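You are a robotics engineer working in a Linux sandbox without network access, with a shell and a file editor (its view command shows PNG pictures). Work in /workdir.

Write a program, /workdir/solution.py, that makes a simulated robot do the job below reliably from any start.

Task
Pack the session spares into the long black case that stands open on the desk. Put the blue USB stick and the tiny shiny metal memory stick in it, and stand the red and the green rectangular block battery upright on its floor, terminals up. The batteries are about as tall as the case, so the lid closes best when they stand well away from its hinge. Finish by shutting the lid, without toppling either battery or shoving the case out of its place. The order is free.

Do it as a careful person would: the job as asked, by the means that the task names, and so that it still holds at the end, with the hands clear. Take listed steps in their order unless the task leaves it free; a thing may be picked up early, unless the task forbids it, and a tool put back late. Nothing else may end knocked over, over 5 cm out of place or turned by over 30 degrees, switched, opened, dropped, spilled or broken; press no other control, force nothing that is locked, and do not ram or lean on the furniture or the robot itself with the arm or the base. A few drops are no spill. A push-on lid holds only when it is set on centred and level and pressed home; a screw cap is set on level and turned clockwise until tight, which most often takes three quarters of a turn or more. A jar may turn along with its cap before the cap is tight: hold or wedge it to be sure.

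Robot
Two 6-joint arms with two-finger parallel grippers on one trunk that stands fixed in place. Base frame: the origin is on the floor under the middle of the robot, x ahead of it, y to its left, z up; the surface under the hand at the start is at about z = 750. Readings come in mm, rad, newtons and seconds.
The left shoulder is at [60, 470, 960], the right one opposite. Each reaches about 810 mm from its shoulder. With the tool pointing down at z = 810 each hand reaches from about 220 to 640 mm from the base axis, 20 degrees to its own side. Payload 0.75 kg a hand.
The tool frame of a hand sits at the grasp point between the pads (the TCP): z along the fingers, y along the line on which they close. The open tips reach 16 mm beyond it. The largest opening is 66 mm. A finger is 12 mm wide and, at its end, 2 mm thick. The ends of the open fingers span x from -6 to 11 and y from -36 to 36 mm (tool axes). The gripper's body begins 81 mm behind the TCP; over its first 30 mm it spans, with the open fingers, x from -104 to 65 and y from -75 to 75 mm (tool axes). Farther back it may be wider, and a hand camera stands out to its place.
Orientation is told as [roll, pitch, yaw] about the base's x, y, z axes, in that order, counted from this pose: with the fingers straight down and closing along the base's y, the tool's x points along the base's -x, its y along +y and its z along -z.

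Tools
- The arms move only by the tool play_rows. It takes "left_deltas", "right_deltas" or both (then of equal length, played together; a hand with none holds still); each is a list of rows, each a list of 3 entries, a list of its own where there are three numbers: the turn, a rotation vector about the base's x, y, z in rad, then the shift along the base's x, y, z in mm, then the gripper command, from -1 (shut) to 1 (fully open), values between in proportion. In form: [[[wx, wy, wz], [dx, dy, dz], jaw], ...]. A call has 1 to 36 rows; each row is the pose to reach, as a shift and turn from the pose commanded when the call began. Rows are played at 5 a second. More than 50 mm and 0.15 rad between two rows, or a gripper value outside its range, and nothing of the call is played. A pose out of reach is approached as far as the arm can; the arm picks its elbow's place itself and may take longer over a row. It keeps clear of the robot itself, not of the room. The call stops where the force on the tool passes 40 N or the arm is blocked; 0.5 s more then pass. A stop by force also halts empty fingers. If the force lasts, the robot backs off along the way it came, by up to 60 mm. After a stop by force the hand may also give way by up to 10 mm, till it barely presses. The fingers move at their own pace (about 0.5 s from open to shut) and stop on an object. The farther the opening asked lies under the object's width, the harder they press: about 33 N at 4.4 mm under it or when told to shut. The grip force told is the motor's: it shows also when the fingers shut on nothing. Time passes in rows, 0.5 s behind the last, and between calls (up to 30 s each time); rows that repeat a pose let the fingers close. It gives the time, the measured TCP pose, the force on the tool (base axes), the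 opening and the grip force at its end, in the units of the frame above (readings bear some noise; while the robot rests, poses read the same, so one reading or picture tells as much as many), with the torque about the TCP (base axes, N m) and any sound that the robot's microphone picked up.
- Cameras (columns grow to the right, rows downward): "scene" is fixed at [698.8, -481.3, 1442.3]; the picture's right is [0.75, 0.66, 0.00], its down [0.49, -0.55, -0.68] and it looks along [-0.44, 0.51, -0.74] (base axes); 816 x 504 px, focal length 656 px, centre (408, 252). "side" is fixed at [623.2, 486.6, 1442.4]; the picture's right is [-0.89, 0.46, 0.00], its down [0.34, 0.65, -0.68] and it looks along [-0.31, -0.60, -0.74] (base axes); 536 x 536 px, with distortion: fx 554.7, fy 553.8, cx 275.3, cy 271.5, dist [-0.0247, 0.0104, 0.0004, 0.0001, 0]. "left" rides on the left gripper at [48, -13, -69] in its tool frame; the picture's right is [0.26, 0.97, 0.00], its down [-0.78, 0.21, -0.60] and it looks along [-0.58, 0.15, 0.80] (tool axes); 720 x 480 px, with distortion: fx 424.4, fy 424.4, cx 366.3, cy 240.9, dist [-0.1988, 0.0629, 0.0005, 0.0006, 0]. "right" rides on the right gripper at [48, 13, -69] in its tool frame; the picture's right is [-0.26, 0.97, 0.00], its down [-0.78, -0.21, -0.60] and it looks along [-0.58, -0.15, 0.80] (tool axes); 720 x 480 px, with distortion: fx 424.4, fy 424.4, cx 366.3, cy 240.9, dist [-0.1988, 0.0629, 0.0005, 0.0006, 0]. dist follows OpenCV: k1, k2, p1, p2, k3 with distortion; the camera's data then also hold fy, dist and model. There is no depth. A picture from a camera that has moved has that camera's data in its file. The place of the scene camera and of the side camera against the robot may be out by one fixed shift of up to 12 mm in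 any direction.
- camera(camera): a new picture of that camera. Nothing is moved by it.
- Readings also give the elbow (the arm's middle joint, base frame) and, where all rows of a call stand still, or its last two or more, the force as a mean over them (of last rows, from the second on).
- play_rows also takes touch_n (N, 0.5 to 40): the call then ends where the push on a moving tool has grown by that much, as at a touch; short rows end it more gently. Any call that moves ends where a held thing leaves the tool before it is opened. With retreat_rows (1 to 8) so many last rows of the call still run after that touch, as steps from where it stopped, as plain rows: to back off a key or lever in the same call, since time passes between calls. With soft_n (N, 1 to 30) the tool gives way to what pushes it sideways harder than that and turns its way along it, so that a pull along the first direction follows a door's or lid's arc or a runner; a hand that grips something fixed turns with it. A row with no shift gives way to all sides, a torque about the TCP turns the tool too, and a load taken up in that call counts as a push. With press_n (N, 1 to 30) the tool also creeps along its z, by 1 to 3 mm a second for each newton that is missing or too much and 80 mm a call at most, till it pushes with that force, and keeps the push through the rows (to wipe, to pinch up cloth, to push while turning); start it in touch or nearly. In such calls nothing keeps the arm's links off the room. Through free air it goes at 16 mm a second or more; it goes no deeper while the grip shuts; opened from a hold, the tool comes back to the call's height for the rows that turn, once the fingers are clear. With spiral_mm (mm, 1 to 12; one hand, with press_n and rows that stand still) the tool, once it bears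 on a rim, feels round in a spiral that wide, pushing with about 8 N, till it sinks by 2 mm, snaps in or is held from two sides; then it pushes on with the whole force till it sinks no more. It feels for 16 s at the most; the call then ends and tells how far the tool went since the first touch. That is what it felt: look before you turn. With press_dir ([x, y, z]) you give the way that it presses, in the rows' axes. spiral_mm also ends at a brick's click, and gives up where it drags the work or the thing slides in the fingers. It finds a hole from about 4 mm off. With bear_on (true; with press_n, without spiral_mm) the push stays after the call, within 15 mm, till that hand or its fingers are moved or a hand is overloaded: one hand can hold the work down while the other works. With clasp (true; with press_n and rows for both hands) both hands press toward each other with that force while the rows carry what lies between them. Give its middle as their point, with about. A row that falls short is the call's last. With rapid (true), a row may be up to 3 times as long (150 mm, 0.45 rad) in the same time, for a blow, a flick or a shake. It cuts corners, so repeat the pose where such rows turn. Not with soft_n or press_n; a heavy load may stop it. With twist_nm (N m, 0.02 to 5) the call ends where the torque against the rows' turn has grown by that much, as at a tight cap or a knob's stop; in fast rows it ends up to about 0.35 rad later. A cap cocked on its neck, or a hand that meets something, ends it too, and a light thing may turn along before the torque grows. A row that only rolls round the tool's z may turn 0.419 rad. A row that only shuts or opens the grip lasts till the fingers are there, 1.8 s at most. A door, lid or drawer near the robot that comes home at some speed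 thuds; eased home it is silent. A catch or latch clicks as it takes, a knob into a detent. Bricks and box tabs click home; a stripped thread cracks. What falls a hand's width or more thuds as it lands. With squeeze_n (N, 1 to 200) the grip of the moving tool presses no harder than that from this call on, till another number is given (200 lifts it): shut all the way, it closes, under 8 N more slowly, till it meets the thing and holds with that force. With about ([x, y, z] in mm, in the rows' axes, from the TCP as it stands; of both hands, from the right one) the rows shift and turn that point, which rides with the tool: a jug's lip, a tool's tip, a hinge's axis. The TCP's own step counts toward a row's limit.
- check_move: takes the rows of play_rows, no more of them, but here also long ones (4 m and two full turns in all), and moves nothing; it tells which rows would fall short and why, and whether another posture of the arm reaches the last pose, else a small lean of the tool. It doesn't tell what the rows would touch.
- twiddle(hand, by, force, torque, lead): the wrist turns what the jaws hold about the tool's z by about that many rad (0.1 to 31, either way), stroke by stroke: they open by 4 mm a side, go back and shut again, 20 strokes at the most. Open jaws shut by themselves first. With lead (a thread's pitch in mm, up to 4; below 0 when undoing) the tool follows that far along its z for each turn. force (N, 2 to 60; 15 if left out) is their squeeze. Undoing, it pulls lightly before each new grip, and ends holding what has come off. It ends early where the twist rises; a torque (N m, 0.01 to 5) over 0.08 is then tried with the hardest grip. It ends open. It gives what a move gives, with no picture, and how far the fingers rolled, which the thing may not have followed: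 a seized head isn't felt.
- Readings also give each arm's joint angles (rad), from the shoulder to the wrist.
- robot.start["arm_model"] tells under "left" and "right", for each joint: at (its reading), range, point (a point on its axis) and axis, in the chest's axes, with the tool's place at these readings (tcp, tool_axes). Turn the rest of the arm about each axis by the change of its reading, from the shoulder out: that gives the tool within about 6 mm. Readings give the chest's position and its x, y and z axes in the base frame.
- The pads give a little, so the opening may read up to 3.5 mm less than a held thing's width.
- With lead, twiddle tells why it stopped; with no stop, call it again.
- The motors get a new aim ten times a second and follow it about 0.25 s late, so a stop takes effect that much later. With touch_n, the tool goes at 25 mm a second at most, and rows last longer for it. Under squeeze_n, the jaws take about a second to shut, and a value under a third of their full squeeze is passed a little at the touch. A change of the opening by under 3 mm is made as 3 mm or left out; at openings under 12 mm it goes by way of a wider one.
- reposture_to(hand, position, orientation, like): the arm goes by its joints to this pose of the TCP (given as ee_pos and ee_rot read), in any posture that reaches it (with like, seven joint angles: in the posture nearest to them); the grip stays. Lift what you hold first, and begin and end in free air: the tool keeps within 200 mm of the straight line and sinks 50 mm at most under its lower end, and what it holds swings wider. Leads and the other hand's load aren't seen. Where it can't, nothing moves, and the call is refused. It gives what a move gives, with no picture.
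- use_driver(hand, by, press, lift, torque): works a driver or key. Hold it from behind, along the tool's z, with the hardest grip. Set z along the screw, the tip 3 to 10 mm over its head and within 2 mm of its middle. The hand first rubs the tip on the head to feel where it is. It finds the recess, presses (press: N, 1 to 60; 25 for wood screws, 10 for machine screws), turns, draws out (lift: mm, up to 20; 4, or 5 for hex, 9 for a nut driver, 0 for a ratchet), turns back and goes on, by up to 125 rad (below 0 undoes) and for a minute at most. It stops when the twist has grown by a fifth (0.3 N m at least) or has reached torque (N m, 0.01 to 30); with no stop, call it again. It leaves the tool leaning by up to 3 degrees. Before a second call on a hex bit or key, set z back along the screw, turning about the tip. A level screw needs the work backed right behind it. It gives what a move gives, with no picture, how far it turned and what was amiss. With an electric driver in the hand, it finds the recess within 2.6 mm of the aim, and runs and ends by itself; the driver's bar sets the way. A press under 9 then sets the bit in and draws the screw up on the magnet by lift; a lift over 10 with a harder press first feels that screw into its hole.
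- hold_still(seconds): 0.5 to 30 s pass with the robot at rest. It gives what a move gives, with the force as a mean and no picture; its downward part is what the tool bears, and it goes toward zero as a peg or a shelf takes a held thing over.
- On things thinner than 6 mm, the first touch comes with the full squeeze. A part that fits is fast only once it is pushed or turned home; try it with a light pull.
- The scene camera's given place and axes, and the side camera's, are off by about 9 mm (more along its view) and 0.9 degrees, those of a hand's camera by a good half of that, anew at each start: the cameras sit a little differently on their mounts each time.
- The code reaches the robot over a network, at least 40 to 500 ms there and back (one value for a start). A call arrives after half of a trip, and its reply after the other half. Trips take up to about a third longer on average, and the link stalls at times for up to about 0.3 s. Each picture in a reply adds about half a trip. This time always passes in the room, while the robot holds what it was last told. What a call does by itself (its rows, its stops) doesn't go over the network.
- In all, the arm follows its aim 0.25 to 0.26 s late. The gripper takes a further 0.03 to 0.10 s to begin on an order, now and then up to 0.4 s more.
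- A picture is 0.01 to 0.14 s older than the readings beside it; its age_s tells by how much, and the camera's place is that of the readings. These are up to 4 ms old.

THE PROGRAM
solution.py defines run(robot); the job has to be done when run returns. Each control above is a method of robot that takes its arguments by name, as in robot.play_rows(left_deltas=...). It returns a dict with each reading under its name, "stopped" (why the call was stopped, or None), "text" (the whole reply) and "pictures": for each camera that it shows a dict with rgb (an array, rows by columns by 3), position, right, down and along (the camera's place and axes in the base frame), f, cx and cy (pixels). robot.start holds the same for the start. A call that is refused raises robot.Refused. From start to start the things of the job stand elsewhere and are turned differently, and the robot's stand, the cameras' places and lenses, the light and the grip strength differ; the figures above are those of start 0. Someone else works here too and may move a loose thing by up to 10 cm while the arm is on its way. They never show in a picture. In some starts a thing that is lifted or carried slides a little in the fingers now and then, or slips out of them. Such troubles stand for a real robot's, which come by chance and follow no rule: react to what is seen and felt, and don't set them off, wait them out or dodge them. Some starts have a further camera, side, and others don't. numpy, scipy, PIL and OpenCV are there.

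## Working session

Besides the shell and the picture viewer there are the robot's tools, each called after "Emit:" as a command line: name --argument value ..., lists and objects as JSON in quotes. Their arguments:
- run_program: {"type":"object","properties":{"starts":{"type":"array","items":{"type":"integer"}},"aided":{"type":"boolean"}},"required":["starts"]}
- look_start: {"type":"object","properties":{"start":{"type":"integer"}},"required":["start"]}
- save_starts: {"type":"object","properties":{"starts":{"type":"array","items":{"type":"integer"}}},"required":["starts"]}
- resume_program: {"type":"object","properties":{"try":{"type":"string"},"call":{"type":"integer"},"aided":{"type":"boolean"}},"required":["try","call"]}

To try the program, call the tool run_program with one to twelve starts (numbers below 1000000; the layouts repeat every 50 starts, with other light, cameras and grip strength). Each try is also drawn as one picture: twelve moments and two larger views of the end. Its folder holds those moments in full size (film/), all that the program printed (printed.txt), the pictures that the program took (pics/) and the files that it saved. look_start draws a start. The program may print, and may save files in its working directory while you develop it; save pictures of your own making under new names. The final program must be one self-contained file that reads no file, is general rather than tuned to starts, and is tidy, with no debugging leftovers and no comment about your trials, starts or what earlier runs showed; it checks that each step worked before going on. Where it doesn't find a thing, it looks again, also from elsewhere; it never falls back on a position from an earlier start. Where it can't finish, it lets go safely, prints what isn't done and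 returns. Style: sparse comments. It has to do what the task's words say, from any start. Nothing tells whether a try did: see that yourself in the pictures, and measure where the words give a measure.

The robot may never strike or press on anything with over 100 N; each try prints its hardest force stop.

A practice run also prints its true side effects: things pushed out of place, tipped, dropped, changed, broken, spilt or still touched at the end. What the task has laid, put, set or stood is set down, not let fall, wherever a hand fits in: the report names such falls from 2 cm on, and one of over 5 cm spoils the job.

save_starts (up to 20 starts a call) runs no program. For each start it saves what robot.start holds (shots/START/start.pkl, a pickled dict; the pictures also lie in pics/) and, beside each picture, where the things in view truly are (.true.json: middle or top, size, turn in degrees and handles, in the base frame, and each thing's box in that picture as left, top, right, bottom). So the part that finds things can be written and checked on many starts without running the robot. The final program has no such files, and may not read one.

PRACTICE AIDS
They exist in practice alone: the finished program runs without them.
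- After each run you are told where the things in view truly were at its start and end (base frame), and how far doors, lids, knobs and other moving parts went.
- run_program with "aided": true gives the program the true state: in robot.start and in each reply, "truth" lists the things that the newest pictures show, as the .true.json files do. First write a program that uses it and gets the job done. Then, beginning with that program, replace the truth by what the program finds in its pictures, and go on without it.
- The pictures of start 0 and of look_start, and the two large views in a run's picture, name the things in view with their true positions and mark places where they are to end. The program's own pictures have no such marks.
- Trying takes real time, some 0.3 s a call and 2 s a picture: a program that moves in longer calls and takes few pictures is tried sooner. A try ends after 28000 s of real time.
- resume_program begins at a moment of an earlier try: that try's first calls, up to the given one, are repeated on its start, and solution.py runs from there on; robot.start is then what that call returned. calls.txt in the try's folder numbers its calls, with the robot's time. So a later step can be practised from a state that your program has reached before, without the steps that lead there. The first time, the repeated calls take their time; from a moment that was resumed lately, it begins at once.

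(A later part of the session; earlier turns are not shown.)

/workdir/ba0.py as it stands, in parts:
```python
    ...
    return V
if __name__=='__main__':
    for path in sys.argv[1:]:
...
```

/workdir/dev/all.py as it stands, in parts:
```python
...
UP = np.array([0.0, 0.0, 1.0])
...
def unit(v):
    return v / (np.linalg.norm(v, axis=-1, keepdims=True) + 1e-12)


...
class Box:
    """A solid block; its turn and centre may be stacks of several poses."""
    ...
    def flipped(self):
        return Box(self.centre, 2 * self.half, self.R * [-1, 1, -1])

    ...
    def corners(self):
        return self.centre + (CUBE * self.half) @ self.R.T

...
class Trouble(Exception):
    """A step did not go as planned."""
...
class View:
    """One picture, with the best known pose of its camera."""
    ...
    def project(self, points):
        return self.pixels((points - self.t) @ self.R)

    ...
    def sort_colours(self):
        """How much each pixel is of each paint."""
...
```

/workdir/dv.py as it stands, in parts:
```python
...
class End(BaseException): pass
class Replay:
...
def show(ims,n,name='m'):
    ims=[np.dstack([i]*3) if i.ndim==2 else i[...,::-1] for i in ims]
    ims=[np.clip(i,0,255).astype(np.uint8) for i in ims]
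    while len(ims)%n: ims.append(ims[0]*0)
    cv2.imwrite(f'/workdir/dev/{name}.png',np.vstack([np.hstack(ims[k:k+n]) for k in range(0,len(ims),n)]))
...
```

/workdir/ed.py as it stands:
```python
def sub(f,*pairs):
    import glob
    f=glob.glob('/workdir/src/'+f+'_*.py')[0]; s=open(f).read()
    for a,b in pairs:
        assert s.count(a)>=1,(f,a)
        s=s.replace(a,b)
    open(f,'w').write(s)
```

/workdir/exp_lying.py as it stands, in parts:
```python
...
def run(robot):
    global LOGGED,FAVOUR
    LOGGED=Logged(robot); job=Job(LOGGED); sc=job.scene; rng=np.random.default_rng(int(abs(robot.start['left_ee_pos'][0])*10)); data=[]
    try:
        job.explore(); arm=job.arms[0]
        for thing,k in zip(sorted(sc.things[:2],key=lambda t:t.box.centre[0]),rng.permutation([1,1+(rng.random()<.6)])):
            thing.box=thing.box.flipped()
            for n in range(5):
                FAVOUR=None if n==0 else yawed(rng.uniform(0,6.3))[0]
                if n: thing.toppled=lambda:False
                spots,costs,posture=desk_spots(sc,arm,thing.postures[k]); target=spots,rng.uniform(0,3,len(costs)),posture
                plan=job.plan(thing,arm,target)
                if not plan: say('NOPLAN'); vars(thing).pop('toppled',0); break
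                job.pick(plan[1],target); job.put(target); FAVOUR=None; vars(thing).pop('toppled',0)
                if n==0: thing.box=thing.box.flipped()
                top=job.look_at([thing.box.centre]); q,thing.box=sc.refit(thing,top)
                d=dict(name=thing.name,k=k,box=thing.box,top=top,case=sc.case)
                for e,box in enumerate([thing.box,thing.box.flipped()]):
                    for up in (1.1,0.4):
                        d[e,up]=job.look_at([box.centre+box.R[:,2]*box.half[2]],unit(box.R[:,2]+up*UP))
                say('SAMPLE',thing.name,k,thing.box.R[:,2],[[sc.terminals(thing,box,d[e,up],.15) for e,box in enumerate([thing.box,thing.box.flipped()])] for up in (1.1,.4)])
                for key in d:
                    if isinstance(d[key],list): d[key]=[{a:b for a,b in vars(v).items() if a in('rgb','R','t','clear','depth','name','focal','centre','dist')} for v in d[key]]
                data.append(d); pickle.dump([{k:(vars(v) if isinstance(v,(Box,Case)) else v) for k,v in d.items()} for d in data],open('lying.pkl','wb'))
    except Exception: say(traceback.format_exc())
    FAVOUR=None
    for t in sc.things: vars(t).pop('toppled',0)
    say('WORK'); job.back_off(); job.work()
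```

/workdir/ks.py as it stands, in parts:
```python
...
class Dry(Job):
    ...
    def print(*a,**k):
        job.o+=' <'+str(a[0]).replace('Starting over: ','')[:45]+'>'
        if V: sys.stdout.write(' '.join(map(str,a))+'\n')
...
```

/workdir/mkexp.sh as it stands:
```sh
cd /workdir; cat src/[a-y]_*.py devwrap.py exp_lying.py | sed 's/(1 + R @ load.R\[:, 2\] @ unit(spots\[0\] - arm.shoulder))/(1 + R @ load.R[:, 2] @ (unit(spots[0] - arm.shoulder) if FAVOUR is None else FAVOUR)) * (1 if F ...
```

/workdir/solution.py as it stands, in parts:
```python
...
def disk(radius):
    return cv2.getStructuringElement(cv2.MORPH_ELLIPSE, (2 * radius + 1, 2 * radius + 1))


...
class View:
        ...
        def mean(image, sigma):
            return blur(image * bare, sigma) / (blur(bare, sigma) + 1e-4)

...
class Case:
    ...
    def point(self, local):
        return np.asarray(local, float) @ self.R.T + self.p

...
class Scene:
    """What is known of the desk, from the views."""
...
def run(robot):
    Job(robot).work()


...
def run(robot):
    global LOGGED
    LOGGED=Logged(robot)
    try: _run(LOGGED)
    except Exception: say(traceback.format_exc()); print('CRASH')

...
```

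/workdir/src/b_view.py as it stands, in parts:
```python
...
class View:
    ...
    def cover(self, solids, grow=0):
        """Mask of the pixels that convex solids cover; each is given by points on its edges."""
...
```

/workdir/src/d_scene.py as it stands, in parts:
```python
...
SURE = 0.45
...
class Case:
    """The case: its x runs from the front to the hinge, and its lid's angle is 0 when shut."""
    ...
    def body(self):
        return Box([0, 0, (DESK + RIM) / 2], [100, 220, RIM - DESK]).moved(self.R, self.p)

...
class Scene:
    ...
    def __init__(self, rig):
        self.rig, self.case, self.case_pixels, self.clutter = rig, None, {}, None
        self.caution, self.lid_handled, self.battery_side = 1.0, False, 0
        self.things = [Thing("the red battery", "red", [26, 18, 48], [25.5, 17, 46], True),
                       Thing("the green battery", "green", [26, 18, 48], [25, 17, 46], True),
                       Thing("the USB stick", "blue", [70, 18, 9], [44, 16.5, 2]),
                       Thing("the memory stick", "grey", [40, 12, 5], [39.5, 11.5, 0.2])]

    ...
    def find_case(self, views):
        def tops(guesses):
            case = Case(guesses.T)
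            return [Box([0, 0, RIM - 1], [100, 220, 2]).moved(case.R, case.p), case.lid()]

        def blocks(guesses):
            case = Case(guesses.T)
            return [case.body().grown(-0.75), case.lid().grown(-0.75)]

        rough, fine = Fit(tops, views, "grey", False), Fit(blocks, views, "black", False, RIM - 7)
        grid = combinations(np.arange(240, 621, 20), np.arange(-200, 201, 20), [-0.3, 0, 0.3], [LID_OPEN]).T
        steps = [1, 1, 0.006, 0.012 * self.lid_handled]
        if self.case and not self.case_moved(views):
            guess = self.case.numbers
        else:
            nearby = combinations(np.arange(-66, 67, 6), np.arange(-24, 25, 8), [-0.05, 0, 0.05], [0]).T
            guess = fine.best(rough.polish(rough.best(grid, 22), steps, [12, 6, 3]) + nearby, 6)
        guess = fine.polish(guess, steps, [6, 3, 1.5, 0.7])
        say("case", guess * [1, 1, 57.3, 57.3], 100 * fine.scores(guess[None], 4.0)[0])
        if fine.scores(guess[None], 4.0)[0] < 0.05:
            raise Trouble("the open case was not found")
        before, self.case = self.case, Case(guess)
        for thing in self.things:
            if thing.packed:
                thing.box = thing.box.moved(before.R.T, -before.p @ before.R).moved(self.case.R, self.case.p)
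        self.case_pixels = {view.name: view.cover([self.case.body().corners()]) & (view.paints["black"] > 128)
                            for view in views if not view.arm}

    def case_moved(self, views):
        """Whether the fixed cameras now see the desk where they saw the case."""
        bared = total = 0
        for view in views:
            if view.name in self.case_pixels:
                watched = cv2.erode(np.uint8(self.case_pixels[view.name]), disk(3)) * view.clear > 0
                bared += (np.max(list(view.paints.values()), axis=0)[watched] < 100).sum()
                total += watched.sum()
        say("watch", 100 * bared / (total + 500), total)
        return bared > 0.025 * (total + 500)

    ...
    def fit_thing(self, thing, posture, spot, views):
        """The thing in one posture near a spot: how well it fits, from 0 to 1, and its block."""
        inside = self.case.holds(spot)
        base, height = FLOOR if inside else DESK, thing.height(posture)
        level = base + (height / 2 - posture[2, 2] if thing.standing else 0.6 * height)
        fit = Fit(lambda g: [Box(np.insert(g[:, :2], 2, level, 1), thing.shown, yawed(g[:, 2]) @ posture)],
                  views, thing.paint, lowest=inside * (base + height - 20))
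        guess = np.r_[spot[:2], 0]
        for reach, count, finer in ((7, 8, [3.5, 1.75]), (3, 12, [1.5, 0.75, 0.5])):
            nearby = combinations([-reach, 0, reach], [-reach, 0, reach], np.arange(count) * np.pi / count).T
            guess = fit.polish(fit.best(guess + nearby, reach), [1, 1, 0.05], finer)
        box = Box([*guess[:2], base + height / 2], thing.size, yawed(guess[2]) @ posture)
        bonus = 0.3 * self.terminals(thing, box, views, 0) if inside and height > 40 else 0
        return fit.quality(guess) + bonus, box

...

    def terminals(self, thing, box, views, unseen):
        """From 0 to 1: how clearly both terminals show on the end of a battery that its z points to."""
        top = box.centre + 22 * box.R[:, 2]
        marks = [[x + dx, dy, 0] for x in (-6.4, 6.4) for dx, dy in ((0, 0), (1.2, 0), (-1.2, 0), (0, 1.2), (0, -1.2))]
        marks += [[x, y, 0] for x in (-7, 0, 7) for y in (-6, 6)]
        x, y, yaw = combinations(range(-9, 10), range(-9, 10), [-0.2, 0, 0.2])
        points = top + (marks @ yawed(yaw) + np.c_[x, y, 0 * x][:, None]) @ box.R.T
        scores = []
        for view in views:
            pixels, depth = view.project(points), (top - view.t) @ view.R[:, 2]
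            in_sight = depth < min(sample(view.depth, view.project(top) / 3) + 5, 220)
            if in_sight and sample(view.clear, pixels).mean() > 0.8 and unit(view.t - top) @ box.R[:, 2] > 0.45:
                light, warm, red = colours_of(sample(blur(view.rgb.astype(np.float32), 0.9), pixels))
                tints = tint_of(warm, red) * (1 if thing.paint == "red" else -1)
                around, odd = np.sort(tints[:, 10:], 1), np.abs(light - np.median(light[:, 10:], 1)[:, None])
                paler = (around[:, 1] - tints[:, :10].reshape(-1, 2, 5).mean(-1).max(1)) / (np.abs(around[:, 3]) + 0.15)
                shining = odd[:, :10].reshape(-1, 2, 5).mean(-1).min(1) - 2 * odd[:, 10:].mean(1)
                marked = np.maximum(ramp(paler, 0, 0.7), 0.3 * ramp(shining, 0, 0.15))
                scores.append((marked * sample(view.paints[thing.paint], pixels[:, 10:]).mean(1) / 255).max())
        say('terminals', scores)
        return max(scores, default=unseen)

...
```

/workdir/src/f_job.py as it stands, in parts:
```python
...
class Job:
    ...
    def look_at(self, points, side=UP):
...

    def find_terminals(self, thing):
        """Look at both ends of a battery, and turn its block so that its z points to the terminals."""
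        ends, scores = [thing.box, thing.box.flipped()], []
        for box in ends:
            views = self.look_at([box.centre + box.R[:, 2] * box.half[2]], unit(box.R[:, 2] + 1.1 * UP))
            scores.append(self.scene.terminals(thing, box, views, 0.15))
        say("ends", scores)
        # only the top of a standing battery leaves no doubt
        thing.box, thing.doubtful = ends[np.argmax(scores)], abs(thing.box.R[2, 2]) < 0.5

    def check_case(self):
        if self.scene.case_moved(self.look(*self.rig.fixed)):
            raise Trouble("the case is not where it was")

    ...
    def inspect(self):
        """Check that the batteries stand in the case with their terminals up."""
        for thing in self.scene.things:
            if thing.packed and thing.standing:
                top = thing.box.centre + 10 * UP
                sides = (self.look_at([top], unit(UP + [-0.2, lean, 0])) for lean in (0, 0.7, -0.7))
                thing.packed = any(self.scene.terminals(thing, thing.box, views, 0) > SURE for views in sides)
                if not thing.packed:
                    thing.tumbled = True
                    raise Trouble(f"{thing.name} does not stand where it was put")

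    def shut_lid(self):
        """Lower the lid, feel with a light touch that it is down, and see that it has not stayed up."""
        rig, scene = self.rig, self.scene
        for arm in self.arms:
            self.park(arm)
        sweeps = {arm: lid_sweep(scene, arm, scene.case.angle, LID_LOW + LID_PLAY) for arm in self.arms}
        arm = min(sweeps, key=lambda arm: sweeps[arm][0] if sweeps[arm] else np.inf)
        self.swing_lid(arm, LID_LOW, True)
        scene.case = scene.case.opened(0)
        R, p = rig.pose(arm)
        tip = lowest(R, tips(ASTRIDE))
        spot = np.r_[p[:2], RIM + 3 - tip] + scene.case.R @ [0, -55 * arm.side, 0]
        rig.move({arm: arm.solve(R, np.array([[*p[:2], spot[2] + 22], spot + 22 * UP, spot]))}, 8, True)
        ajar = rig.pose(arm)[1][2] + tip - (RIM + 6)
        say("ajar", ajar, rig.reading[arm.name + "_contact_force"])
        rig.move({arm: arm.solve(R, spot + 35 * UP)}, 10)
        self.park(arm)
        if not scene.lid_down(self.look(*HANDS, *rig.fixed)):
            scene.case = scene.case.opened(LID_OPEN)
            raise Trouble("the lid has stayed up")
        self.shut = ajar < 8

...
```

Emit:
run_program --starts '[176,184,160,178]' --aided true

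```text
start 176: the program ran to its end; ended at 641 s after 231 calls; force stops 0; side effects: none; picture: runs/031_start176/film.png
truly, at the start (base frame, mm): usb stick middle [388.0, -191.0, 754.0], turned 14.0 degrees; microphone case inside top [430.0, -50.0, 755.0], turned -90.0 degrees; memory stick middle [525.0, -363.0, 752.0], turned -151.0 degrees; block battery middle [368.0, 183.0, 774.0], turned -150.0 degrees; block battery middle [468.0, 199.0, 774.0], turned -97.0 degrees; microphone case lid middle [505.0, -50.0, 848.0], turned to 115.0 degrees (shut 0.0, open 115.0); microphone case middle [430.0, -50.0, 776.0], turned -90.0 degrees
truly, at the end (base frame, mm): microphone case lid middle [428.0, -51.0, 806.0], turned to 1.1 degrees (shut 0.0, open 115.0); microfibre cloth middle [521.0, -599.0, 753.0], its own corners [[355.0, -429.0, 753.0], [353.0, -753.0, 754.0], [676.0, -761.0, 753.0], [678.0, -438.0, 755.0]], 100% lying open; microphone case middle [430.0, -51.0, 776.0], turned -90.0 degrees; cassette middle [670.0, 370.0, 755.0], turned -86.0 degrees; mug middle [675.0, 520.0, 797.0], turned 50.0 degrees; cassette middle [655.0, 240.0, 755.0], turned -96.0 degrees
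truly, parts that move: microphone case lid turns from 0 (shut) to 115 (open) degrees: 115 at the start, 1 to 115 on the way, 1.1 at the end; tape stop key slides from 0 (shut) to 4 (open) mm: -0 at the start, -0 to -0 on the way, -0 at the end; tape play key slides from 0 (shut) to 4 (open) mm: -0 at the start, -0 to -0 on the way, -0 at the end; tape rewind key slides from 0 (shut) to 4 (open) mm: -0 at the start, -0 to -0 on the way, -0 at the end

start 184: the program ran to its end; ended at 868 s after 384 calls; force stops 0; side effects: none; picture: runs/031_start184/film.png
truly, at the start (base frame, mm): usb stick middle [431.0, -256.0, 754.0], turned -94.0 degrees; microphone case inside top [430.0, 0.0, 755.0], turned -90.0 degrees; memory stick middle [485.0, -229.0, 752.0], turned -108.0 degrees; block battery middle [462.0, 181.0, 774.0], turned 111.0 degrees; block battery middle [573.0, 191.0, 774.0], turned -26.0 degrees; microphone case lid middle [505.0, 0.0, 848.0], turned to 115.0 degrees (shut 0.0, open 115.0); microphone case middle [430.0, 0.0, 776.0], turned -90.0 degrees; percussion shaker middle [665.0, 185.0, 805.0], turned -90.0 degrees; touch stylus middle [640.0, 49.0, 754.0], turned -85.0 degrees; cassette middle [655.0, 290.0, 755.0], turned -96.0 degrees
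truly, at the end (base frame, mm): microphone case lid middle [428.0, 1.0, 806.0], turned to 1.1 degrees (shut 0.0, open 115.0); microfibre cloth middle [520.0, -549.0, 753.0], its own corners [[355.0, -380.0, 753.0], [353.0, -703.0, 754.0], [676.0, -711.0, 753.0], [678.0, -388.0, 755.0]], 100% lying open; cassette middle [655.0, 290.0, 755.0], turned -96.0 degrees; cassette middle [670.0, 420.0, 755.0], turned -86.0 degrees; percussion shaker middle [665.0, 185.0, 805.0], turned -90.0 degrees; mug middle [675.0, 570.0, 797.0], turned 50.0 degrees; microphone case middle [430.0, 1.0, 776.0], turned -90.0 degrees
truly, parts that move: microphone case lid turns from 0 (shut) to 115 (open) degrees: 115 at the start, 1.1 to 115 on the way, 1.1 at the end; tape play key slides from 0 (shut) to 4 (open) mm: -0 at the start, -0 to -0 on the way, -0 at the end; tape rewind key slides from 0 (shut) to 4 (open) mm: -0 at the start, -0 to -0 on the way, -0 at the end; cassette lid turns from 0 (shut) to 100 (open) degrees: -0 at the start, -0 to -0 on the way, -0 at the end; tape stop key slides from 0 (shut) to 4 (open) mm: -0 at the start, -0 to -0 on the way, -0 at the end
Starting over: the green battery is not where it was

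start 160: the program ran to its end; ended at 1010 s after 396 calls; force stops 0; side effects: block battery tipped; picture: runs/031_start160/film.png
truly, at the start (base frame, mm): usb stick middle [431.0, -199.0, 754.0], turned -8.0 degrees; microphone case inside top [480.0, -50.0, 755.0], turned -90.0 degrees; memory stick middle [468.0, -259.0, 752.0], turned -17.0 degrees; block battery middle [455.0, 126.0, 774.0], turned 26.0 degrees; block battery middle [597.0, 183.0, 774.0], turned 43.0 degrees; microphone case lid middle [555.0, -50.0, 848.0], turned to 115.0 degrees (shut 0.0, open 115.0); microphone case middle [480.0, -50.0, 776.0], turned -90.0 degrees
truly, at the end (base frame, mm): microphone case lid middle [478.0, -48.0, 806.0], turned to 1.2 degrees (shut 0.0, open 115.0); microfibre cloth middle [571.0, -599.0, 753.0], its own corners [[405.0, -429.0, 753.0], [403.0, -753.0, 754.0], [726.0, -761.0, 753.0], [728.0, -438.0, 755.0]], 100% lying open; microphone case middle [480.0, -48.0, 776.0], turned -90.0 degrees; cassette middle [720.0, 370.0, 755.0], turned -86.0 degrees
truly, parts that move: microphone case lid turns from 0 (shut) to 115 (open) degrees: 115 at the start, 1.2 to 115 on the way, 1.2 at the end; tape stop key slides from 0 (shut) to 4 (open) mm: -0 at the start, -0 to -0 on the way, -0 at the end; tape play key slides from 0 (shut) to 4 (open) mm: -0 at the start, -0 to -0 on the way, -0 at the end; tape rewind key slides from 0 (shut) to 4 (open) mm: -0 at the start, -0 to -0 on the way, -0 at the end
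Starting over: the red battery does not stand where it was put
Starting over: the red battery was not found
Starting over: the red battery was not found
Not done: the red battery is not packed.

start 178: the program ran to its end; ended at 1848 s after 827 calls; force stops 0; side effects: none; picture: runs/031_start178/film.png
truly, at the start (base frame, mm): usb stick middle [446.0, -205.0, 754.0], turned 100.0 degrees; microphone case inside top [380.0, 0.0, 755.0], turned -90.0 degrees; memory stick middle [411.0, -270.0, 752.0], turned 88.0 degrees; block battery middle [335.0, 244.0, 774.0], turned -111.0 degrees; block battery middle [416.0, 175.0, 774.0], turned 84.0 degrees; microphone case lid middle [455.0, 0.0, 848.0], turned to 115.0 degrees (shut 0.0, open 115.0); microphone case middle [380.0, 0.0, 776.0], turned -90.0 degrees; touch stylus middle [590.0, 49.0, 754.0], turned -85.0 degrees; yellow patch lead middle [680.0, -164.0, 769.0]; red patch lead middle [688.0, -87.0, 769.0]; percussion shaker middle [615.0, 185.0, 805.0], turned -90.0 degrees
truly, at the end (base frame, mm): block battery middle [388.0, 230.0, 774.0], turned 121.0 degrees; microphone case lid middle [380.0, 1.0, 806.0], turned to 1.0 degrees (shut 0.0, open 115.0); microfibre cloth middle [470.0, -549.0, 753.0], its own corners [[305.0, -380.0, 753.0], [303.0, -703.0, 754.0], [626.0, -711.0, 753.0], [628.0, -388.0, 755.0]], 100% lying open; cassette middle [605.0, 290.0, 755.0], turned -96.0 degrees; percussion shaker middle [615.0, 185.0, 805.0], turned -90.0 degrees; mug middle [625.0, 570.0, 797.0], turned 50.0 degrees; microphone case middle [382.0, 1.0, 776.0], turned -89.0 degrees; rechargeable battery middle [700.0, 300.0, 761.0], turned 0.0 degrees; green patch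 lead middle [699.0, -266.0, 771.0]; tape play key middle [722.0, 420.0, 795.0], slid to -0.0 (shut 0.0, open 4.0); headphone lead middle [724.0, -352.0, 786.0]; rechargeable battery middle [700.0, 268.0, 761.0], turned 0.0 degrees; battery tray middle [700.0, 270.0, 758.0], turned -90.0 degrees
truly, parts that move: microphone case lid turns from 0 (shut) to 115 (open) degrees: 115 at the start, 0.9 to 115 on the way, 1 at the end; tape stop key slides from 0 (shut) to 4 (open) mm: -0 at the start, -0 to -0 on the way, -0 at the end; tape play key slides from 0 (shut) to 4 (open) mm: -0 at the start, -0 to -0 on the way, -0 at the end; cassette lid turns from 0 (shut) to 100 (open) degrees: -0 at the start, -0 to -0 on the way, -0 at the end; tape rewind key slides from 0 (shut) to 4 (open) mm: -0 at the start, -0 to -0 on the way, -0 at the end
Starting over: the case is not where it was
Starting over: the case is not where it was
Starting over: the case is not where it was
Starting over: the case is not where it was
Starting over: the case is not where it was
Starting over: the case is not where it was
Starting over: the case is not where it was
Starting over: the case is not where it was
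Starting over: the case is not where it was
Starting over: the case is not where it was
Starting over: the case is not where it was
Not done: the green battery is not packed.
```

```bash
cd /workdir; for s in 176 184 160 178; do echo == $s; grep -h "NOPLAN\|SAMPLE\|Trouble\|Error\|WORK\|ends\|TROUBLE" runs/031_start$s/out.txt | cut -c1-110 | uniq -f3 | head -16; done; grep -h "watch\|case \[" runs/031_start178/out.txt | head -14 | cut -c1-60
```

```text
== 176
 44 141s SAMPLE the red battery 1 [-0.2 -1.   0. ] ((0.15 0.15) (0.86 0.10))
 73 224s SAMPLE the red battery 1 [-0.2 -1.   0. ] ((0.15 0.10) (0.05 0.08))
    raise Trouble(self.reading["stopped"])
<run_path>.Trouble: stopped in row 7 (left hand): the held thing left the tool; the commanded pose is now the 
 82 245s WORK
172 470s ends (0.15 0.49)
192 534s ends (0.93 0.15)
== 184
 47 124s SAMPLE the red battery 1 [ 0. -1.  0.] ((0.15 0.12) (0.77 0.15))
 73 178s SAMPLE the red battery 1 [-1.   0.2 -0. ] ((0.25 0.24) (0.94 0.25))
 97 228s SAMPLE the red battery 1 [-1.  0. -0.] ((0.28 0.04) (0.92 0.15))
124 288s SAMPLE the red battery 1 [ 1.  -0.2  0. ] ((0.15 0.22) (0.72 0.24))
153 358s SAMPLE the red battery 1 [-0.2 -1.   0. ] ((0.15 0.10) (0.70 0.05))
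181 423s SAMPLE the green battery 2 [ 0.5 -0.9 -0. ] ((1.00 0.02) (0.80 0.15))
181 423s NOPLAN
253 575s ends (0.00 0.82)
275 632s ends (0.11 0.30)
295 684s ends (1.00 0.15)
324 738s TROUBLE the green battery is not where it was
346 778s ends (1.00 0.15)
== 160
 42 106s SAMPLE the red battery 1 [ 0.2 -1.   0. ] ((0.15 0.12) (0.15 0.15))
 67 158s SAMPLE the red battery 1 [ 0.9 -0.5  0. ] ((0.15 0.15) (0.15 0.15))
 94 221s SAMPLE the red battery 1 [-1.  0. -0.] ((0.32 0.15) (0.15 0.03))
120 294s SAMPLE the red battery 1 [-0.6 -0.8 -0. ] ((0.15 0.19) (0.92 0.15))
146 356s SAMPLE the red battery 1 [ 0. -1.  0.] ((0.15 0.16) (0.70 0.15))
146 356s NOPLAN
208 506s ends (0.15 0.19)
228 564s ends (0.15 0.15)
278 682s TROUBLE the red battery does not stand where it was put
322 802s TROUBLE the red battery was not found
== 178
 44 101s SAMPLE the red battery 2 [ 0.5 -0.9 -0. ] ((0.97 0.00) (0.97 0.02))
 44 101s NOPLAN
 71 163s SAMPLE the green battery 1 [ 1.  -0.2  0. ] ((0.20 0.30) (0.21 0.14))
 96 217s SAMPLE the green battery 1 [-0.5  0.9 -0. ] ((0.20 0.02) (0.41 0.03))
121 280s SAMPLE the green battery 1 [ 0.6 -0.8  0. ] ((0.19 0.13) (0.20 0.04))
151 344s SAMPLE the green battery 1 [-0.7  0.7 -0. ] ((0.21 0.13) (0.56 0.10))
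178 409s SAMPLE the green battery 1 [0.9 0.3 0. ] ((0.22 0.15) (0.20 0.31))
178 409s WORK
245 552s ends (0.18 0.14)
266 608s ends (0.00 0.92)
302 716s ends (0.96 0.15)
327 765s ends (1.00 0.15)
342 795s TROUBLE the case is not where it was
371 850s ends (1.00 0.15)
387 882s TROUBLE the case is not where it was
417 938s ends (1.00 0.15)
 17  17s case [380.    4.5   0.  115. ] 17.64
197 437s watch 0.00 4749
197 437s case [379.3   1.6  -0.  115. ] 14.50
214 481s watch 0.00 4250
237 531s watch 0.00 4445
273 631s watch 0.00 4584
317 742s watch 2.48 12618
342 795s watch 2.77 11303
367 838s watch 0.00 4584
367 838s case [378.6   3.1   1.  111.9] 14.03
387 882s watch 3.77 9437
413 926s watch 0.00 2816
413 926s case [378.6   3.1   1.  111.9] 14.19
435 972s watch 3.75 9413
```

```bash
cd /workdir; cat > t31.py <<'EOF'
exec(open('dv.py').read())
def say(*a): pass
def mk(d):
    v=View.__new__(View); vars(v).update(d); v.arm=True; v.sort_colours(); return v
def samples():
    for f in sorted(glob.glob('runs/03[0-9]_*/lying.pkl')):
        for d in pickle.load(open(f,'rb')):
            b=d['box']; d['box']=Box(b['centre'],2*b['half'],b['R']); d['run']=f.split('/')[1][9:]
            for k in d:
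                if isinstance(d[k],list): d[k]=[mk(v) for v in d[k]]
            yield d
if __name__=='__main__':
    ims=[]
    for n,d in enumerate(samples()):
        for e,box in enumerate([d['box'],d['box'].flipped()]):
            top=box.centre+22*box.R[:,2]
            if not d[e,.4]: ims.append(np.zeros((100,100,3))); continue
            v=d[e,.4][0]; u=v.project(top); dist=np.linalg.norm(v.t-top); k=100/(60*424/dist)
            im=cv2.warpAffine(v.rgb,np.array([[k,0,50-k*u[0]],[0,k,50-k*u[1]]]),(100,100),flags=cv2.INTER_CUBIC); im=(255*(im/255.)**.6).astype(np.uint8)
            cv2.putText(im,'%d %.0f %.2f'%(n,dist,unit(v.t-top)@box.R[:,2]),(1,10),0,.36,(0,0,255)); ims.append(im)
    show(ims,12)
EOF
python t31.py; grep -v "watch\|terminals\|T usb\|confirm" runs/031_start160/out.txt | awk '$1>=200 && $1<=325' | cut -c1-150 | grep -v "true-est \[" | head -42
```

```text
201 484s down [-0.8  0.2  0.8] (-0.70 -1.70 8.60) 1.84 10.80
202 487s      T (481.00 -48.00 776.00 -90.00)
202 487s put [  5.9 -20.2 757.5]
203 490s      T memor [  7. -22. 757.] 0.00 0 true-est 
203 490s      T (480.00 -48.00 776.00 -90.00)
208 506s ends (0.15 0.19)
209 510s choose the red battery True 1.00 ()
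209 510s choose the red battery True 0.40 ()
209 510s choose the red battery False 1.00 ((1.69 1.38 left False))
215 530s at grasp [ 0.8 -0.3 -0. ] 1.15 42.00
216 533s      T block [-18. 303. 759.] 0.00 90 true-est 
216 533s gap 25.40 26.00
220 546s down [ 2.6 -2.8  2. ] (-9.70 12.60 11.40) 0.31 25.40
221 548s put [-20.  230.1 774. ]
228 564s ends (0.15 0.15)
229 569s choose the red battery True 1.00 ((7.13 0.54 left False))
236 584s at grasp [-0.3 -0.8  0. ] 0.44 34.00
237 586s      T block [-19. 224. 774.] -59.00 180 true-est 
237 586s gap 16.60 18.00
243 599s down [ 0.9 -1.4 -0.4] (-18.90 25.60 3.60) 6.28 16.60
244 601s put [-10.   40.1 779. ]
246 608s choose the green battery True 1.00 ((7.21 2.15 left False))
255 626s at grasp [0.9 1.1 3. ] 1.88 39.99
256 628s      T block [115. 230. 775.] 27.00 1 true-est 
256 628s gap 16.60 18.00
265 646s down [ 1.7 -2.  -0. ] (4.70 -3.80 4.70) 3.83 16.60
266 648s put [ -9.9  79.9 779. ]
278 682s TROUBLE the red battery does not stand where it was put
296 711s case [477.  -49.4  -0.  115. ] 20.46
296 711s find the red battery ((0.28 [466.  -18.2 779. ]) (0.28 [713.5 136.  763. ]))
300 726s find the red battery ((0.36 [467.  -10.5 779. ]) (0.28 [713.5 136.2 763. ]))
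304 745s      T block [-10.  37. 779.] -10.00 180 true-est 
312 773s find the red battery ((0.33 [466.   -9.2 779. ]) (0.28 [713.5 138.2 759. ]))
322 802s find the red battery ((0.37 [467.8 -10.8 779. ]) (0.33 [713.5 137.5 763. ]))
322 802s TROUBLE the red battery was not found
```

View /workdir/dev/m.png

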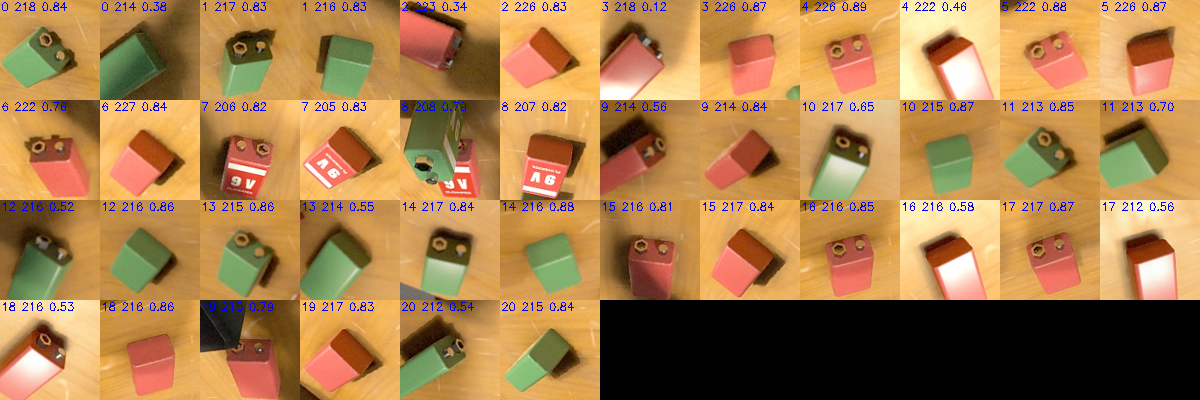

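```bash
cd /workdir; cat > t32.py <<'EOF'
import sys
exec(open('dv.py').read())
exec(compile(open('runs/031_start178/solution.py').read(),'s','exec'))
class L2:
    def __init__(s,r): s.__dict__['r']=r
    def __getattr__(s,n): return getattr(s.r,n)
Logged=lambda r:r
def say(*a): pass
orig=Scene.case_moved; ims=[]
def cm(self,views):
    r=orig(self,views)
    if r:
        for v in views:
            if v.name in self.case_pixels:
                w=cv2.erode(np.uint8(self.case_pixels[v.name]),disk(3))*v.clear>0; b=w&(np.max(list(v.paints.values()),axis=0)<100)
                u=v.project(self.case.point([0,0,790])).astype(int); s=np.s_[max(u[1]-90,0):u[1]+90,max(u[0]-110,0):u[0]+110]
                im=(255*(v.rgb/255.)**.5).astype(np.uint8); m=im.copy(); m[w]=m[w]//2+[0,0,90]; m[b]=[255,255,0]; m[v.clear==0]//=2
                ims.extend(cv2.resize(x[s],(330,270)) for x in (im,m)); print(v.name,w.sum(),b.sum(),v.rgb[b].mean(0) if b.any() else '')
        show(ims,4); raise End()
    return r
Scene.case_moved=cm
os.chdir('/tmp')
try: run(Replay('031_start178'))
except End as e: print('end',e)
EOF
OMP_NUM_THREADS=1 timeout 560 python t32.py; rm -f out.txt
```

```text
scene 6719 327 [145.7  83.4  37.2]
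side 4584 0 
end 
```

View /workdir/dev/m.png

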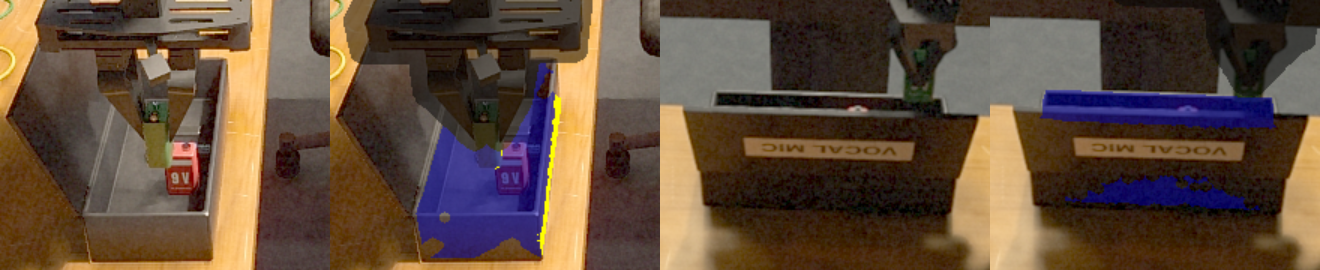

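```bash
cd /workdir; cat > /tmp/e.py <<'EOF'
from ed import sub
sub('d',
("self.caution, self.lid_handled, self.battery_side = 1.0, False, 0","self.caution, self.tolerance, self.lid_handled, self.battery_side = 1.0, 0.025, False, 0"),
("""        self.case_pixels = {view.name: view.cover([self.case.body().corners()]) & (view.paints["black"] > 128)
                            for view in views if not view.arm}
""","""        self.case_pixels = {view.name: view.cover([self.case.body().corners()]) * view.clear
                            * (view.paints["black"] > 128) for view in views if not view.arm}
"""),
("cv2.erode(np.uint8(self.case_pixels[view.name]), disk(3))","cv2.erode(self.case_pixels[view.name], disk(3))"),
("return bared > 0.025 * (total + 500)","return bared > self.tolerance * (total + 500)"),
("""        before, self.case = self.case, Case(guess)
""","""        before, self.case = self.case, Case(guess)
"""),
("self.terminals(thing, box, views, 0) if inside","self.terminals(thing, box, views) if inside"),
("def terminals(self, thing, box, views, unseen):","def terminals(self, thing, box, views):"),
("+ 5, 220)","+ 5, 240)"),
("return max(scores, default=unseen)","return max(scores, default=0)"),
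)
import re
s=open('/workdir/src/f_job.py').read()
a=s.index("    def find_terminals"); b=s.index("    def check_case")
s=s[:a]+'''    def terminals(self, thing, box):
        """How clearly a battery's terminals show at the end that a block's z points to, from up to three sides."""
        best, axis = 0, box.R[:, 2]
        for lean in (0, 0.7, -0.7):
            if best <= SURE:
                views = self.look_at([box.centre + 10 * axis], unit(axis + [-0.2, 0, 0.3] + lean * box.R[:, 0]))
                best = max(best, self.scene.terminals(thing, box, views))
        return best

    def find_terminals(self, thing):
        """Turn a battery's block so that its z points to the terminals; only a standing one leaves no doubt."""
        lying, score = abs(thing.box.R[2, 2]) < 0.5, self.terminals(thing, thing.box)
        if score <= SURE and score < (self.terminals(thing, thing.box.flipped()) if lying else 0.6 * SURE):
            thing.box = thing.box.flipped()
        say("ends", score, thing.box.R[:, 2])
        thing.doubtful = lying

'''+s[b:]
a=s.index("            if thing.packed and thing.standing:\n                top"); b=s.index("    def shut_lid")
s=s[:a]+'''            if thing.packed and thing.standing and self.terminals(thing, thing.box) <= SURE:
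                thing.packed, thing.tumbled = False, True
                raise Trouble(f"{thing.name} does not stand where it was put")

'''+s[b:]
s=s.replace('''            raise Trouble("the case is not where it was")''','''            self.scene.tolerance *= 1.5
            raise Trouble("the case is not where it was")''')
s=s.replace("unit(axis + [-0.2, 0, 0.3] + lean * box.R[:, 0]))","unit(axis + [-0.2, 0, 0.3] + lean * aside))")
s=s.replace("        best, axis = 0, box.R[:, 2]\n","        best, axis = 0, box.R[:, 2]\n        aside = np.cross(axis, UP) + [0, axis[2], 0]\n")
open('/workdir/src/f_job.py','w').write(s)
s=open('/workdir/exp_lying.py').read()
a=s.index("                for e,box in enumerate([thing.box,thing.box.flipped()]):\n                    for up"); b=s.index("    except Exception")
s=s[:a]+"""                true=thing.box; thing.box=true if rng.random()<.5 else true.flipped(); job.find_terminals(thing)
                say('SAMPLE',thing.name,k,true.R[:,2],'right' if thing.box.R[:,2]@true.R[:,2]>0 else 'WRONG'); thing.box=true
"""+s[b:]
s=s.replace("range(5)","range(2)").replace("say('NOPLAN');","say('NOPLAN'); thing.box=thing.box if n else thing.box.flipped();")
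open('/workdir/exp_lying.py','w').write(s)
EOF
PYTHONPATH=/workdir python /tmp/e.py; sed -n '/def terminals/,/def confirm/p' src/f_job.py; sed -n '/def cover/,/def /p' src/b_view.py; sh mkexp.sh
```

```text
    def terminals(self, thing, box):
        """How clearly a battery's terminals show at the end that a block's z points to, from up to three sides."""
        best, axis = 0, box.R[:, 2]
        aside = np.cross(axis, UP) + [0, axis[2], 0]
        for lean in (0, 0.7, -0.7):
            if best <= SURE:
                views = self.look_at([box.centre + 10 * axis], unit(axis + [-0.2, 0, 0.3] + lean * aside))
                best = max(best, self.scene.terminals(thing, box, views))
        return best

    def find_terminals(self, thing):
        """Turn a battery's block so that its z points to the terminals; only a standing one leaves no doubt."""
        lying, score = abs(thing.box.R[2, 2]) < 0.5, self.terminals(thing, thing.box)
        if score <= SURE and score < (self.terminals(thing, thing.box.flipped()) if lying else 0.6 * SURE):
            thing.box = thing.box.flipped()
        say("ends", score, thing.box.R[:, 2])
        thing.doubtful = lying

    def check_case(self):
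        if self.scene.case_moved(self.look(*self.rig.fixed)):
            self.scene.tolerance *= 1.5
            raise Trouble("the case is not where it was")

    def confirm(self, thing, arm, within):
    def cover(self, solids, grow=0):
        """Mask of the pixels that convex solids cover; each is given by points on its edges."""
        mask = np.zeros(self.rgb.shape[:2], np.uint8)
        for points in solids:
            local = (points - self.t) @ self.R
            local = local[local[:, 2] > 2]
            if len(local) < 3:
                continue
            flat = np.clip(local[:, :2] / local[:, 2:], -30, 30).astype(np.float32)
            hull = cv2.convexHull(flat)[:, 0]
            rim = np.linspace(hull, np.roll(hull, -1, 0), 16, axis=1, dtype=float).reshape(-1, 2)
            rim *= np.minimum(1, 4.5 / (np.abs(rim).max(1, keepdims=True) + 1e-6))
            outline = self.pixels(np.c_[rim, np.ones(len(rim))])
            cv2.fillPoly(mask, [np.round(outline * 8).astype(np.int32)], 1, shift=3)
        return (cv2.dilate(mask, disk(grow)) if grow else mask) > 0

    def own_fingers(self, grow=6):
```

```bash
cd /workdir; sed -i 's/for lean in (0, 0.7, -0.7):/for lean in (0, 0.8, -0.8):/' src/f_job.py; sh mkexp.sh
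```

```text
(no output)
```

Emit:
run_program --starts '[160,178,182]' --aided true

```text
start 160: the program ran to its end; ended at 521 s after 217 calls; force stops 0; side effects: none; picture: runs/032_start160/film.png
truly, at the start (base frame, mm): usb stick middle [431.0, -199.0, 754.0], turned -8.0 degrees; microphone case inside top [480.0, -50.0, 755.0], turned -90.0 degrees; memory stick middle [468.0, -259.0, 752.0], turned -17.0 degrees; block battery middle [455.0, 126.0, 774.0], turned 26.0 degrees; block battery middle [597.0, 183.0, 774.0], turned 43.0 degrees; microphone case lid middle [555.0, -50.0, 848.0], turned to 115.0 degrees (shut 0.0, open 115.0); microphone case middle [480.0, -50.0, 776.0], turned -90.0 degrees
truly, at the end (base frame, mm): microphone case lid middle [478.0, -50.0, 806.0], turned to 1.2 degrees (shut 0.0, open 115.0); microfibre cloth middle [571.0, -599.0, 753.0], its own corners [[405.0, -429.0, 753.0], [403.0, -753.0, 754.0], [726.0, -761.0, 753.0], [728.0, -438.0, 755.0]], 100% lying open; microphone case middle [480.0, -50.0, 776.0], turned -90.0 degrees
truly, parts that move: microphone case lid turns from 0 (shut) to 115 (open) degrees: 115 at the start, 1.2 to 115 on the way, 1.2 at the end; top grey drawer unit drawer slides from 0 (shut) to 455 (open) mm: 0 at the start, 0 to 0 on the way, 0 at the end; tape play key slides from 0 (shut) to 4 (open) mm: -0 at the start, -0 to -0 on the way, -0 at the end; tape stop key slides from 0 (shut) to 4 (open) mm: -0 at the start, -0 to -0 on the way, -0 at the end
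Starting over: there is no room for the green battery

start 178: the program ran to its end; ended at 835 s after 354 calls; force stops 0; side effects: none; picture: runs/032_start178/film.png
truly, at the start (base frame, mm): usb stick middle [446.0, -205.0, 754.0], turned 100.0 degrees; microphone case inside top [380.0, 0.0, 755.0], turned -90.0 degrees; memory stick middle [411.0, -270.0, 752.0], turned 88.0 degrees; block battery middle [335.0, 244.0, 774.0], turned -111.0 degrees; block battery middle [416.0, 175.0, 774.0], turned 84.0 degrees; microphone case lid middle [455.0, 0.0, 848.0], turned to 115.0 degrees (shut 0.0, open 115.0); microphone case middle [380.0, 0.0, 776.0], turned -90.0 degrees; touch stylus middle [590.0, 49.0, 754.0], turned -85.0 degrees; yellow patch lead middle [680.0, -164.0, 769.0]; red patch lead middle [688.0, -87.0, 769.0]; percussion shaker middle [615.0, 185.0, 805.0], turned -90.0 degrees
truly, at the end (base frame, mm): microphone case lid middle [378.0, 1.0, 806.0], turned to 1.0 degrees (shut 0.0, open 115.0); microfibre cloth middle [470.0, -549.0, 753.0], its own corners [[305.0, -380.0, 753.0], [303.0, -703.0, 754.0], [626.0, -711.0, 753.0], [628.0, -388.0, 755.0]], 100% lying open; cassette middle [605.0, 290.0, 755.0], turned -96.0 degrees; percussion shaker middle [615.0, 185.0, 805.0], turned -90.0 degrees; mug middle [625.0, 570.0, 797.0], turned 50.0 degrees; microphone case middle [380.0, 1.0, 776.0], turned -90.0 degrees; rechargeable battery middle [700.0, 300.0, 761.0], turned 0.0 degrees; tape play key middle [722.0, 420.0, 795.0], slid to -0.0 (shut 0.0, open 4.0); green patch lead middle [699.0, -266.0, 771.0]; headphone lead middle [724.0, -352.0, 786.0]; rechargeable battery middle [700.0, 268.0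, 761.0], turned 0.0 degrees; battery tray middle [700.0, 270.0, 758.0], turned -90.0 degrees
truly, parts that move: microphone case lid turns from 0 (shut) to 115 (open) degrees: 115 at the start, 1 to 115 on the way, 1 at the end; tape stop key slides from 0 (shut) to 4 (open) mm: -0 at the start, -0 to -0 on the way, -0 at the end; tape play key slides from 0 (shut) to 4 (open) mm: -0 at the start, -0 to -0 on the way, -0 at the end; cassette lid turns from 0 (shut) to 100 (open) degrees: -0 at the start, -0 to -0 on the way, -0 at the end; tape rewind key slides from 0 (shut) to 4 (open) mm: -0 at the start, -0 to -0 on the way, -0 at the end; first bay spring contact slides from 0 (shut) to 3 (open) mm: -0 at the start, -0 to -0 on the way, -0 at the end; headphone level knob turns from 0 (shut) to 270 (open) degrees: 0 at the start, 0 to 0 on the way, 0 at the end; desktop rack power switch turns from -12 (shut) to 12 (open) degrees: 12 at the start, 12 to 12 on the way, 12 at the end
Starting over: the green battery was missed

start 182: the program ran to its end; ended at 1100 s after 453 calls; force stops 0; side effects: block battery tipped; picture: runs/032_start182/film.png
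truly, at the start (base frame, mm): usb stick middle [526.0, -270.0, 754.0], turned 97.0 degrees; microphone case inside top [480.0, 0.0, 755.0], turned -90.0 degrees; memory stick middle [624.0, -172.0, 752.0], turned 74.0 degrees; block battery middle [419.0, 152.0, 774.0], turned 4.0 degrees; block battery middle [550.0, 241.0, 774.0], turned 20.0 degrees; microphone case lid middle [555.0, 0.0, 848.0], turned to 115.0 degrees (shut 0.0, open 115.0); microphone case middle [480.0, 0.0, 776.0], turned -90.0 degrees; percussion shaker middle [715.0, 185.0, 805.0], turned -90.0 degrees; touch stylus middle [690.0, 49.0, 754.0], turned -85.0 degrees
truly, at the end (base frame, mm): microphone case lid middle [478.0, 0.0, 806.0], turned to 1.1 degrees (shut 0.0, open 115.0); microfibre cloth middle [570.0, -549.0, 753.0], its own corners [[405.0, -380.0, 753.0], [403.0, -703.0, 754.0], [726.0, -711.0, 753.0], [728.0, -388.0, 755.0]], 100% lying open; cassette middle [705.0, 290.0, 755.0], turned -96.0 degrees
truly, parts that move: microphone case lid turns from 0 (shut) to 115 (open) degrees: 115 at the start, 1.1 to 115 on the way, 1.1 at the end; tape stop key slides from 0 (shut) to 4 (open) mm: -0 at the start, -0 to -0 on the way, -0 at the end; tape play key slides from 0 (shut) to 4 (open) mm: -0 at the start, -0 to -0 on the way, -0 at the end; tape rewind key slides from 0 (shut) to 4 (open) mm: -0 at the start, -0 to -0 on the way, -0 at the end
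Starting over: the green battery is not where it was
Starting over: the red battery does not stand where it was put
Starting over: the red battery is out of reach
Starting over: the red battery was not found
Not done: the red battery is not packed.
```

```bash
cd /workdir; grep -h "NOPLAN\|SAMPLE\|Trouble\|Error\|ends\|TROUBLE" runs/032_start1{60,78}/out.txt | cut -c1-90;  grep -v "watch\|T usb\|T memo\|confirm\|shows\|find the [gUm]\|at grasp\|gap\|case" runs/032_start182/out.txt | cut -c1-130 | grep -v "true-est \[" | grep -v "terminals (\(\S* \)\{3,\}\|terminals ()" | awk '$1<400' | head -75
```

```text
 42 111s ends 0.16 [ 0. -1.  0.]
 42 111s SAMPLE the red battery 1 [ 0. -1.  0.] right
    raise Trouble(f"{thing.name} is not where it was")
<run_path>.Trouble: the red battery is not where it was
104 255s ends 0.86 [ 0. -1.  0.]
123 307s ends 1.00 [0. 0. 1.]
151 373s TROUBLE there is no room for the green battery
 50 123s ends 0.16 [-0.5  0.9  0. ]
 50 123s SAMPLE the red battery 2 [ 0.5 -0.9 -0. ] WRONG
 50 123s NOPLAN
 81 207s ends 0.17 [ 1.  -0.2  0. ]
 81 207s SAMPLE the green battery 1 [ 1.  -0.2  0. ] right
106 262s ends 0.24 [-0.9  0.4 -0. ]
106 262s SAMPLE the green battery 1 [-0.9  0.4 -0. ] right
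202 490s ends 0.37 [-0.9  0.3 -0. ]
213 517s TROUBLE the green battery was missed
249 584s ends 0.17 [-0.9  0.3 -0. ]
267 638s ends 1.00 [0. 0. 1.]
294 694s ends 0.06 [ 0.5 -0.9 -0. ]
313 745s ends 0.92 [0. 0. 1.]
 17  17s find the red battery ((0.81 [418.  152.2 774. ]) (0.22 [716.  184.5 763. ]))
 18  49s      T block [-61. 152. 774.] 4.00 0 true-est 
 18  49s      T block [ 70. 241. 774.] 20.00 0 true-est 
 18  49s      T (480.00 0.00 776.00 -90.00)
 24  57s      T block [-59. 152. 774.] 4.00 0 true-est 
 30  72s down [1.  0.7 1.4] (-17.60 11.70 7.20) 3.83 25.50
 31  75s put [-20.  270.2 759. ]
 38  95s terminals (0.65)
 38  95s ends 0.65 [ 0.2 -1.   0. ]
 38  95s SAMPLE the red battery 1 [ 0.2 -1.   0. ] right
 47 107s      T block [-19. 270. 759.] 12.00 90 true-est 
 53 131s down [-0.9 -0.8 -0.5] (-0.10 -0.30 5.60) 1.09 25.50
 54 134s put [ 14.9 190.2 759. ]
 70 186s terminals (0.24)
 72 191s terminals (0.20)
 74 196s terminals (0.17)
 74 196s ends 0 [-1.   0.2 -0. ]
 74 196s SAMPLE the red battery 1 [ 1.  -0.2  0. ] WRONG
 82 211s      T block [ 73. 242. 775.] 23.00 1 true-est 
 85 223s down [ 1.8 -2.2  1.9] (-20.10 10.00 5.90) 2.29 25.50
 86 225s put [-20.  310.1 759. ]
 93 243s terminals (0.09)
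 96 258s terminals (0.32)
100 269s terminals (0.10)
102 272s terminals (0.14)
104 277s terminals (0.05)
104 277s ends 0.32 [ 0.6 -0.8  0. ]
104 277s SAMPLE the green battery 1 [ 0.6 -0.8  0. ] right
113 291s      T block [-19. 308. 760.] 40.00 90 true-est 
120 307s down [ 1.2  1.4 -0.7] (4.30 -2.60 7.10) 1.21 25.50
121 309s put [ 50.  230.1 759. ]
128 328s terminals (0.51)
128 328s ends 0.51 [-0.  1. -0.]
128 328s SAMPLE the green battery 1 [-0.  1. -0.] right
128 328s WORK
146 352s find the red battery ((0.85 [494.  189.5 759. ]) (0.85 [494.2 189.2 759. ]))
148 368s find the red battery ((0.86 [494.  189.5 759. ]) (0.86 [493.8 189.5 759. ]))
151 379s choose the USB stick True 1.00 ((2.32 0.13 right False))
166 412s down [ 0.4 -0.6 -1.5] (2.00 1.50 4.60) 2.25 16.70
167 416s put [ -0.2 -60.  759.5]
169 424s choose the memory stick True 1.00 ((5.33 1.24 right False))
186 462s down [-0.9  0.6 -0.4] (2.40 2.00 6.30) 3.58 10.50
187 465s put [  6.  -30.1 757.5]
199 507s      T block [138. 201. 759.] -179.00 90 true-est 
200 507s terminals (0.25)
202 512s terminals (0.25)
204 517s terminals (0.17)
204 517s ends 0 [-1.   0.2 -0. ]
205 521s choose the red battery True 1.00 ()
205 521s choose the red battery True 0.40 ()
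205 521s choose the red battery False 1.00 ((2.35 2.06 left False))
212 541s      T block [ 18. 189. 760.] 92.00 90 true-est 
217 555s down [ 2.8 -1.6  4. ] (-16.30 3.90 15.30) 0.31 25.50
218 558s put [-20.  230.1 774. ]
223 568s terminals (0.03)
225 570s terminals (0.02)
227 577s terminals (0.30)
227 577s ends 0.30 [0. 0. 1.]
228 583s choose the red battery True 1.00 ((2.99 0.38 left False))
237 599s      T block [-15. 228. 774.] 160.00 180 true-est 
245 612s down [ 1.5 -3.  -0.4] (10.40 -12.50 7.50) 2.35 16.30
246 614s put [-18.   30.1 779. ]
251 627s terminals (0.00)
253 629s terminals (0.00)
255 632s terminals (0.00)
257 639s terminals (0.00)
259 643s terminals (0.00)
261 648s terminals (0.00)
261 648s ends 0 [ 0. -1.  0.]
262 651s choose the green battery True 1.00 ()
262 651s choose the green battery True 0.40 ()
262 651s choose the green battery False 1.00 ()
262 651s choose the green battery False 0.40 ()
262 651s choose the green battery False 1.00 ((3.79 2.89 left False) (5.80 2.88 left True))
264 659s TROUBLE the green battery is not where it was
```

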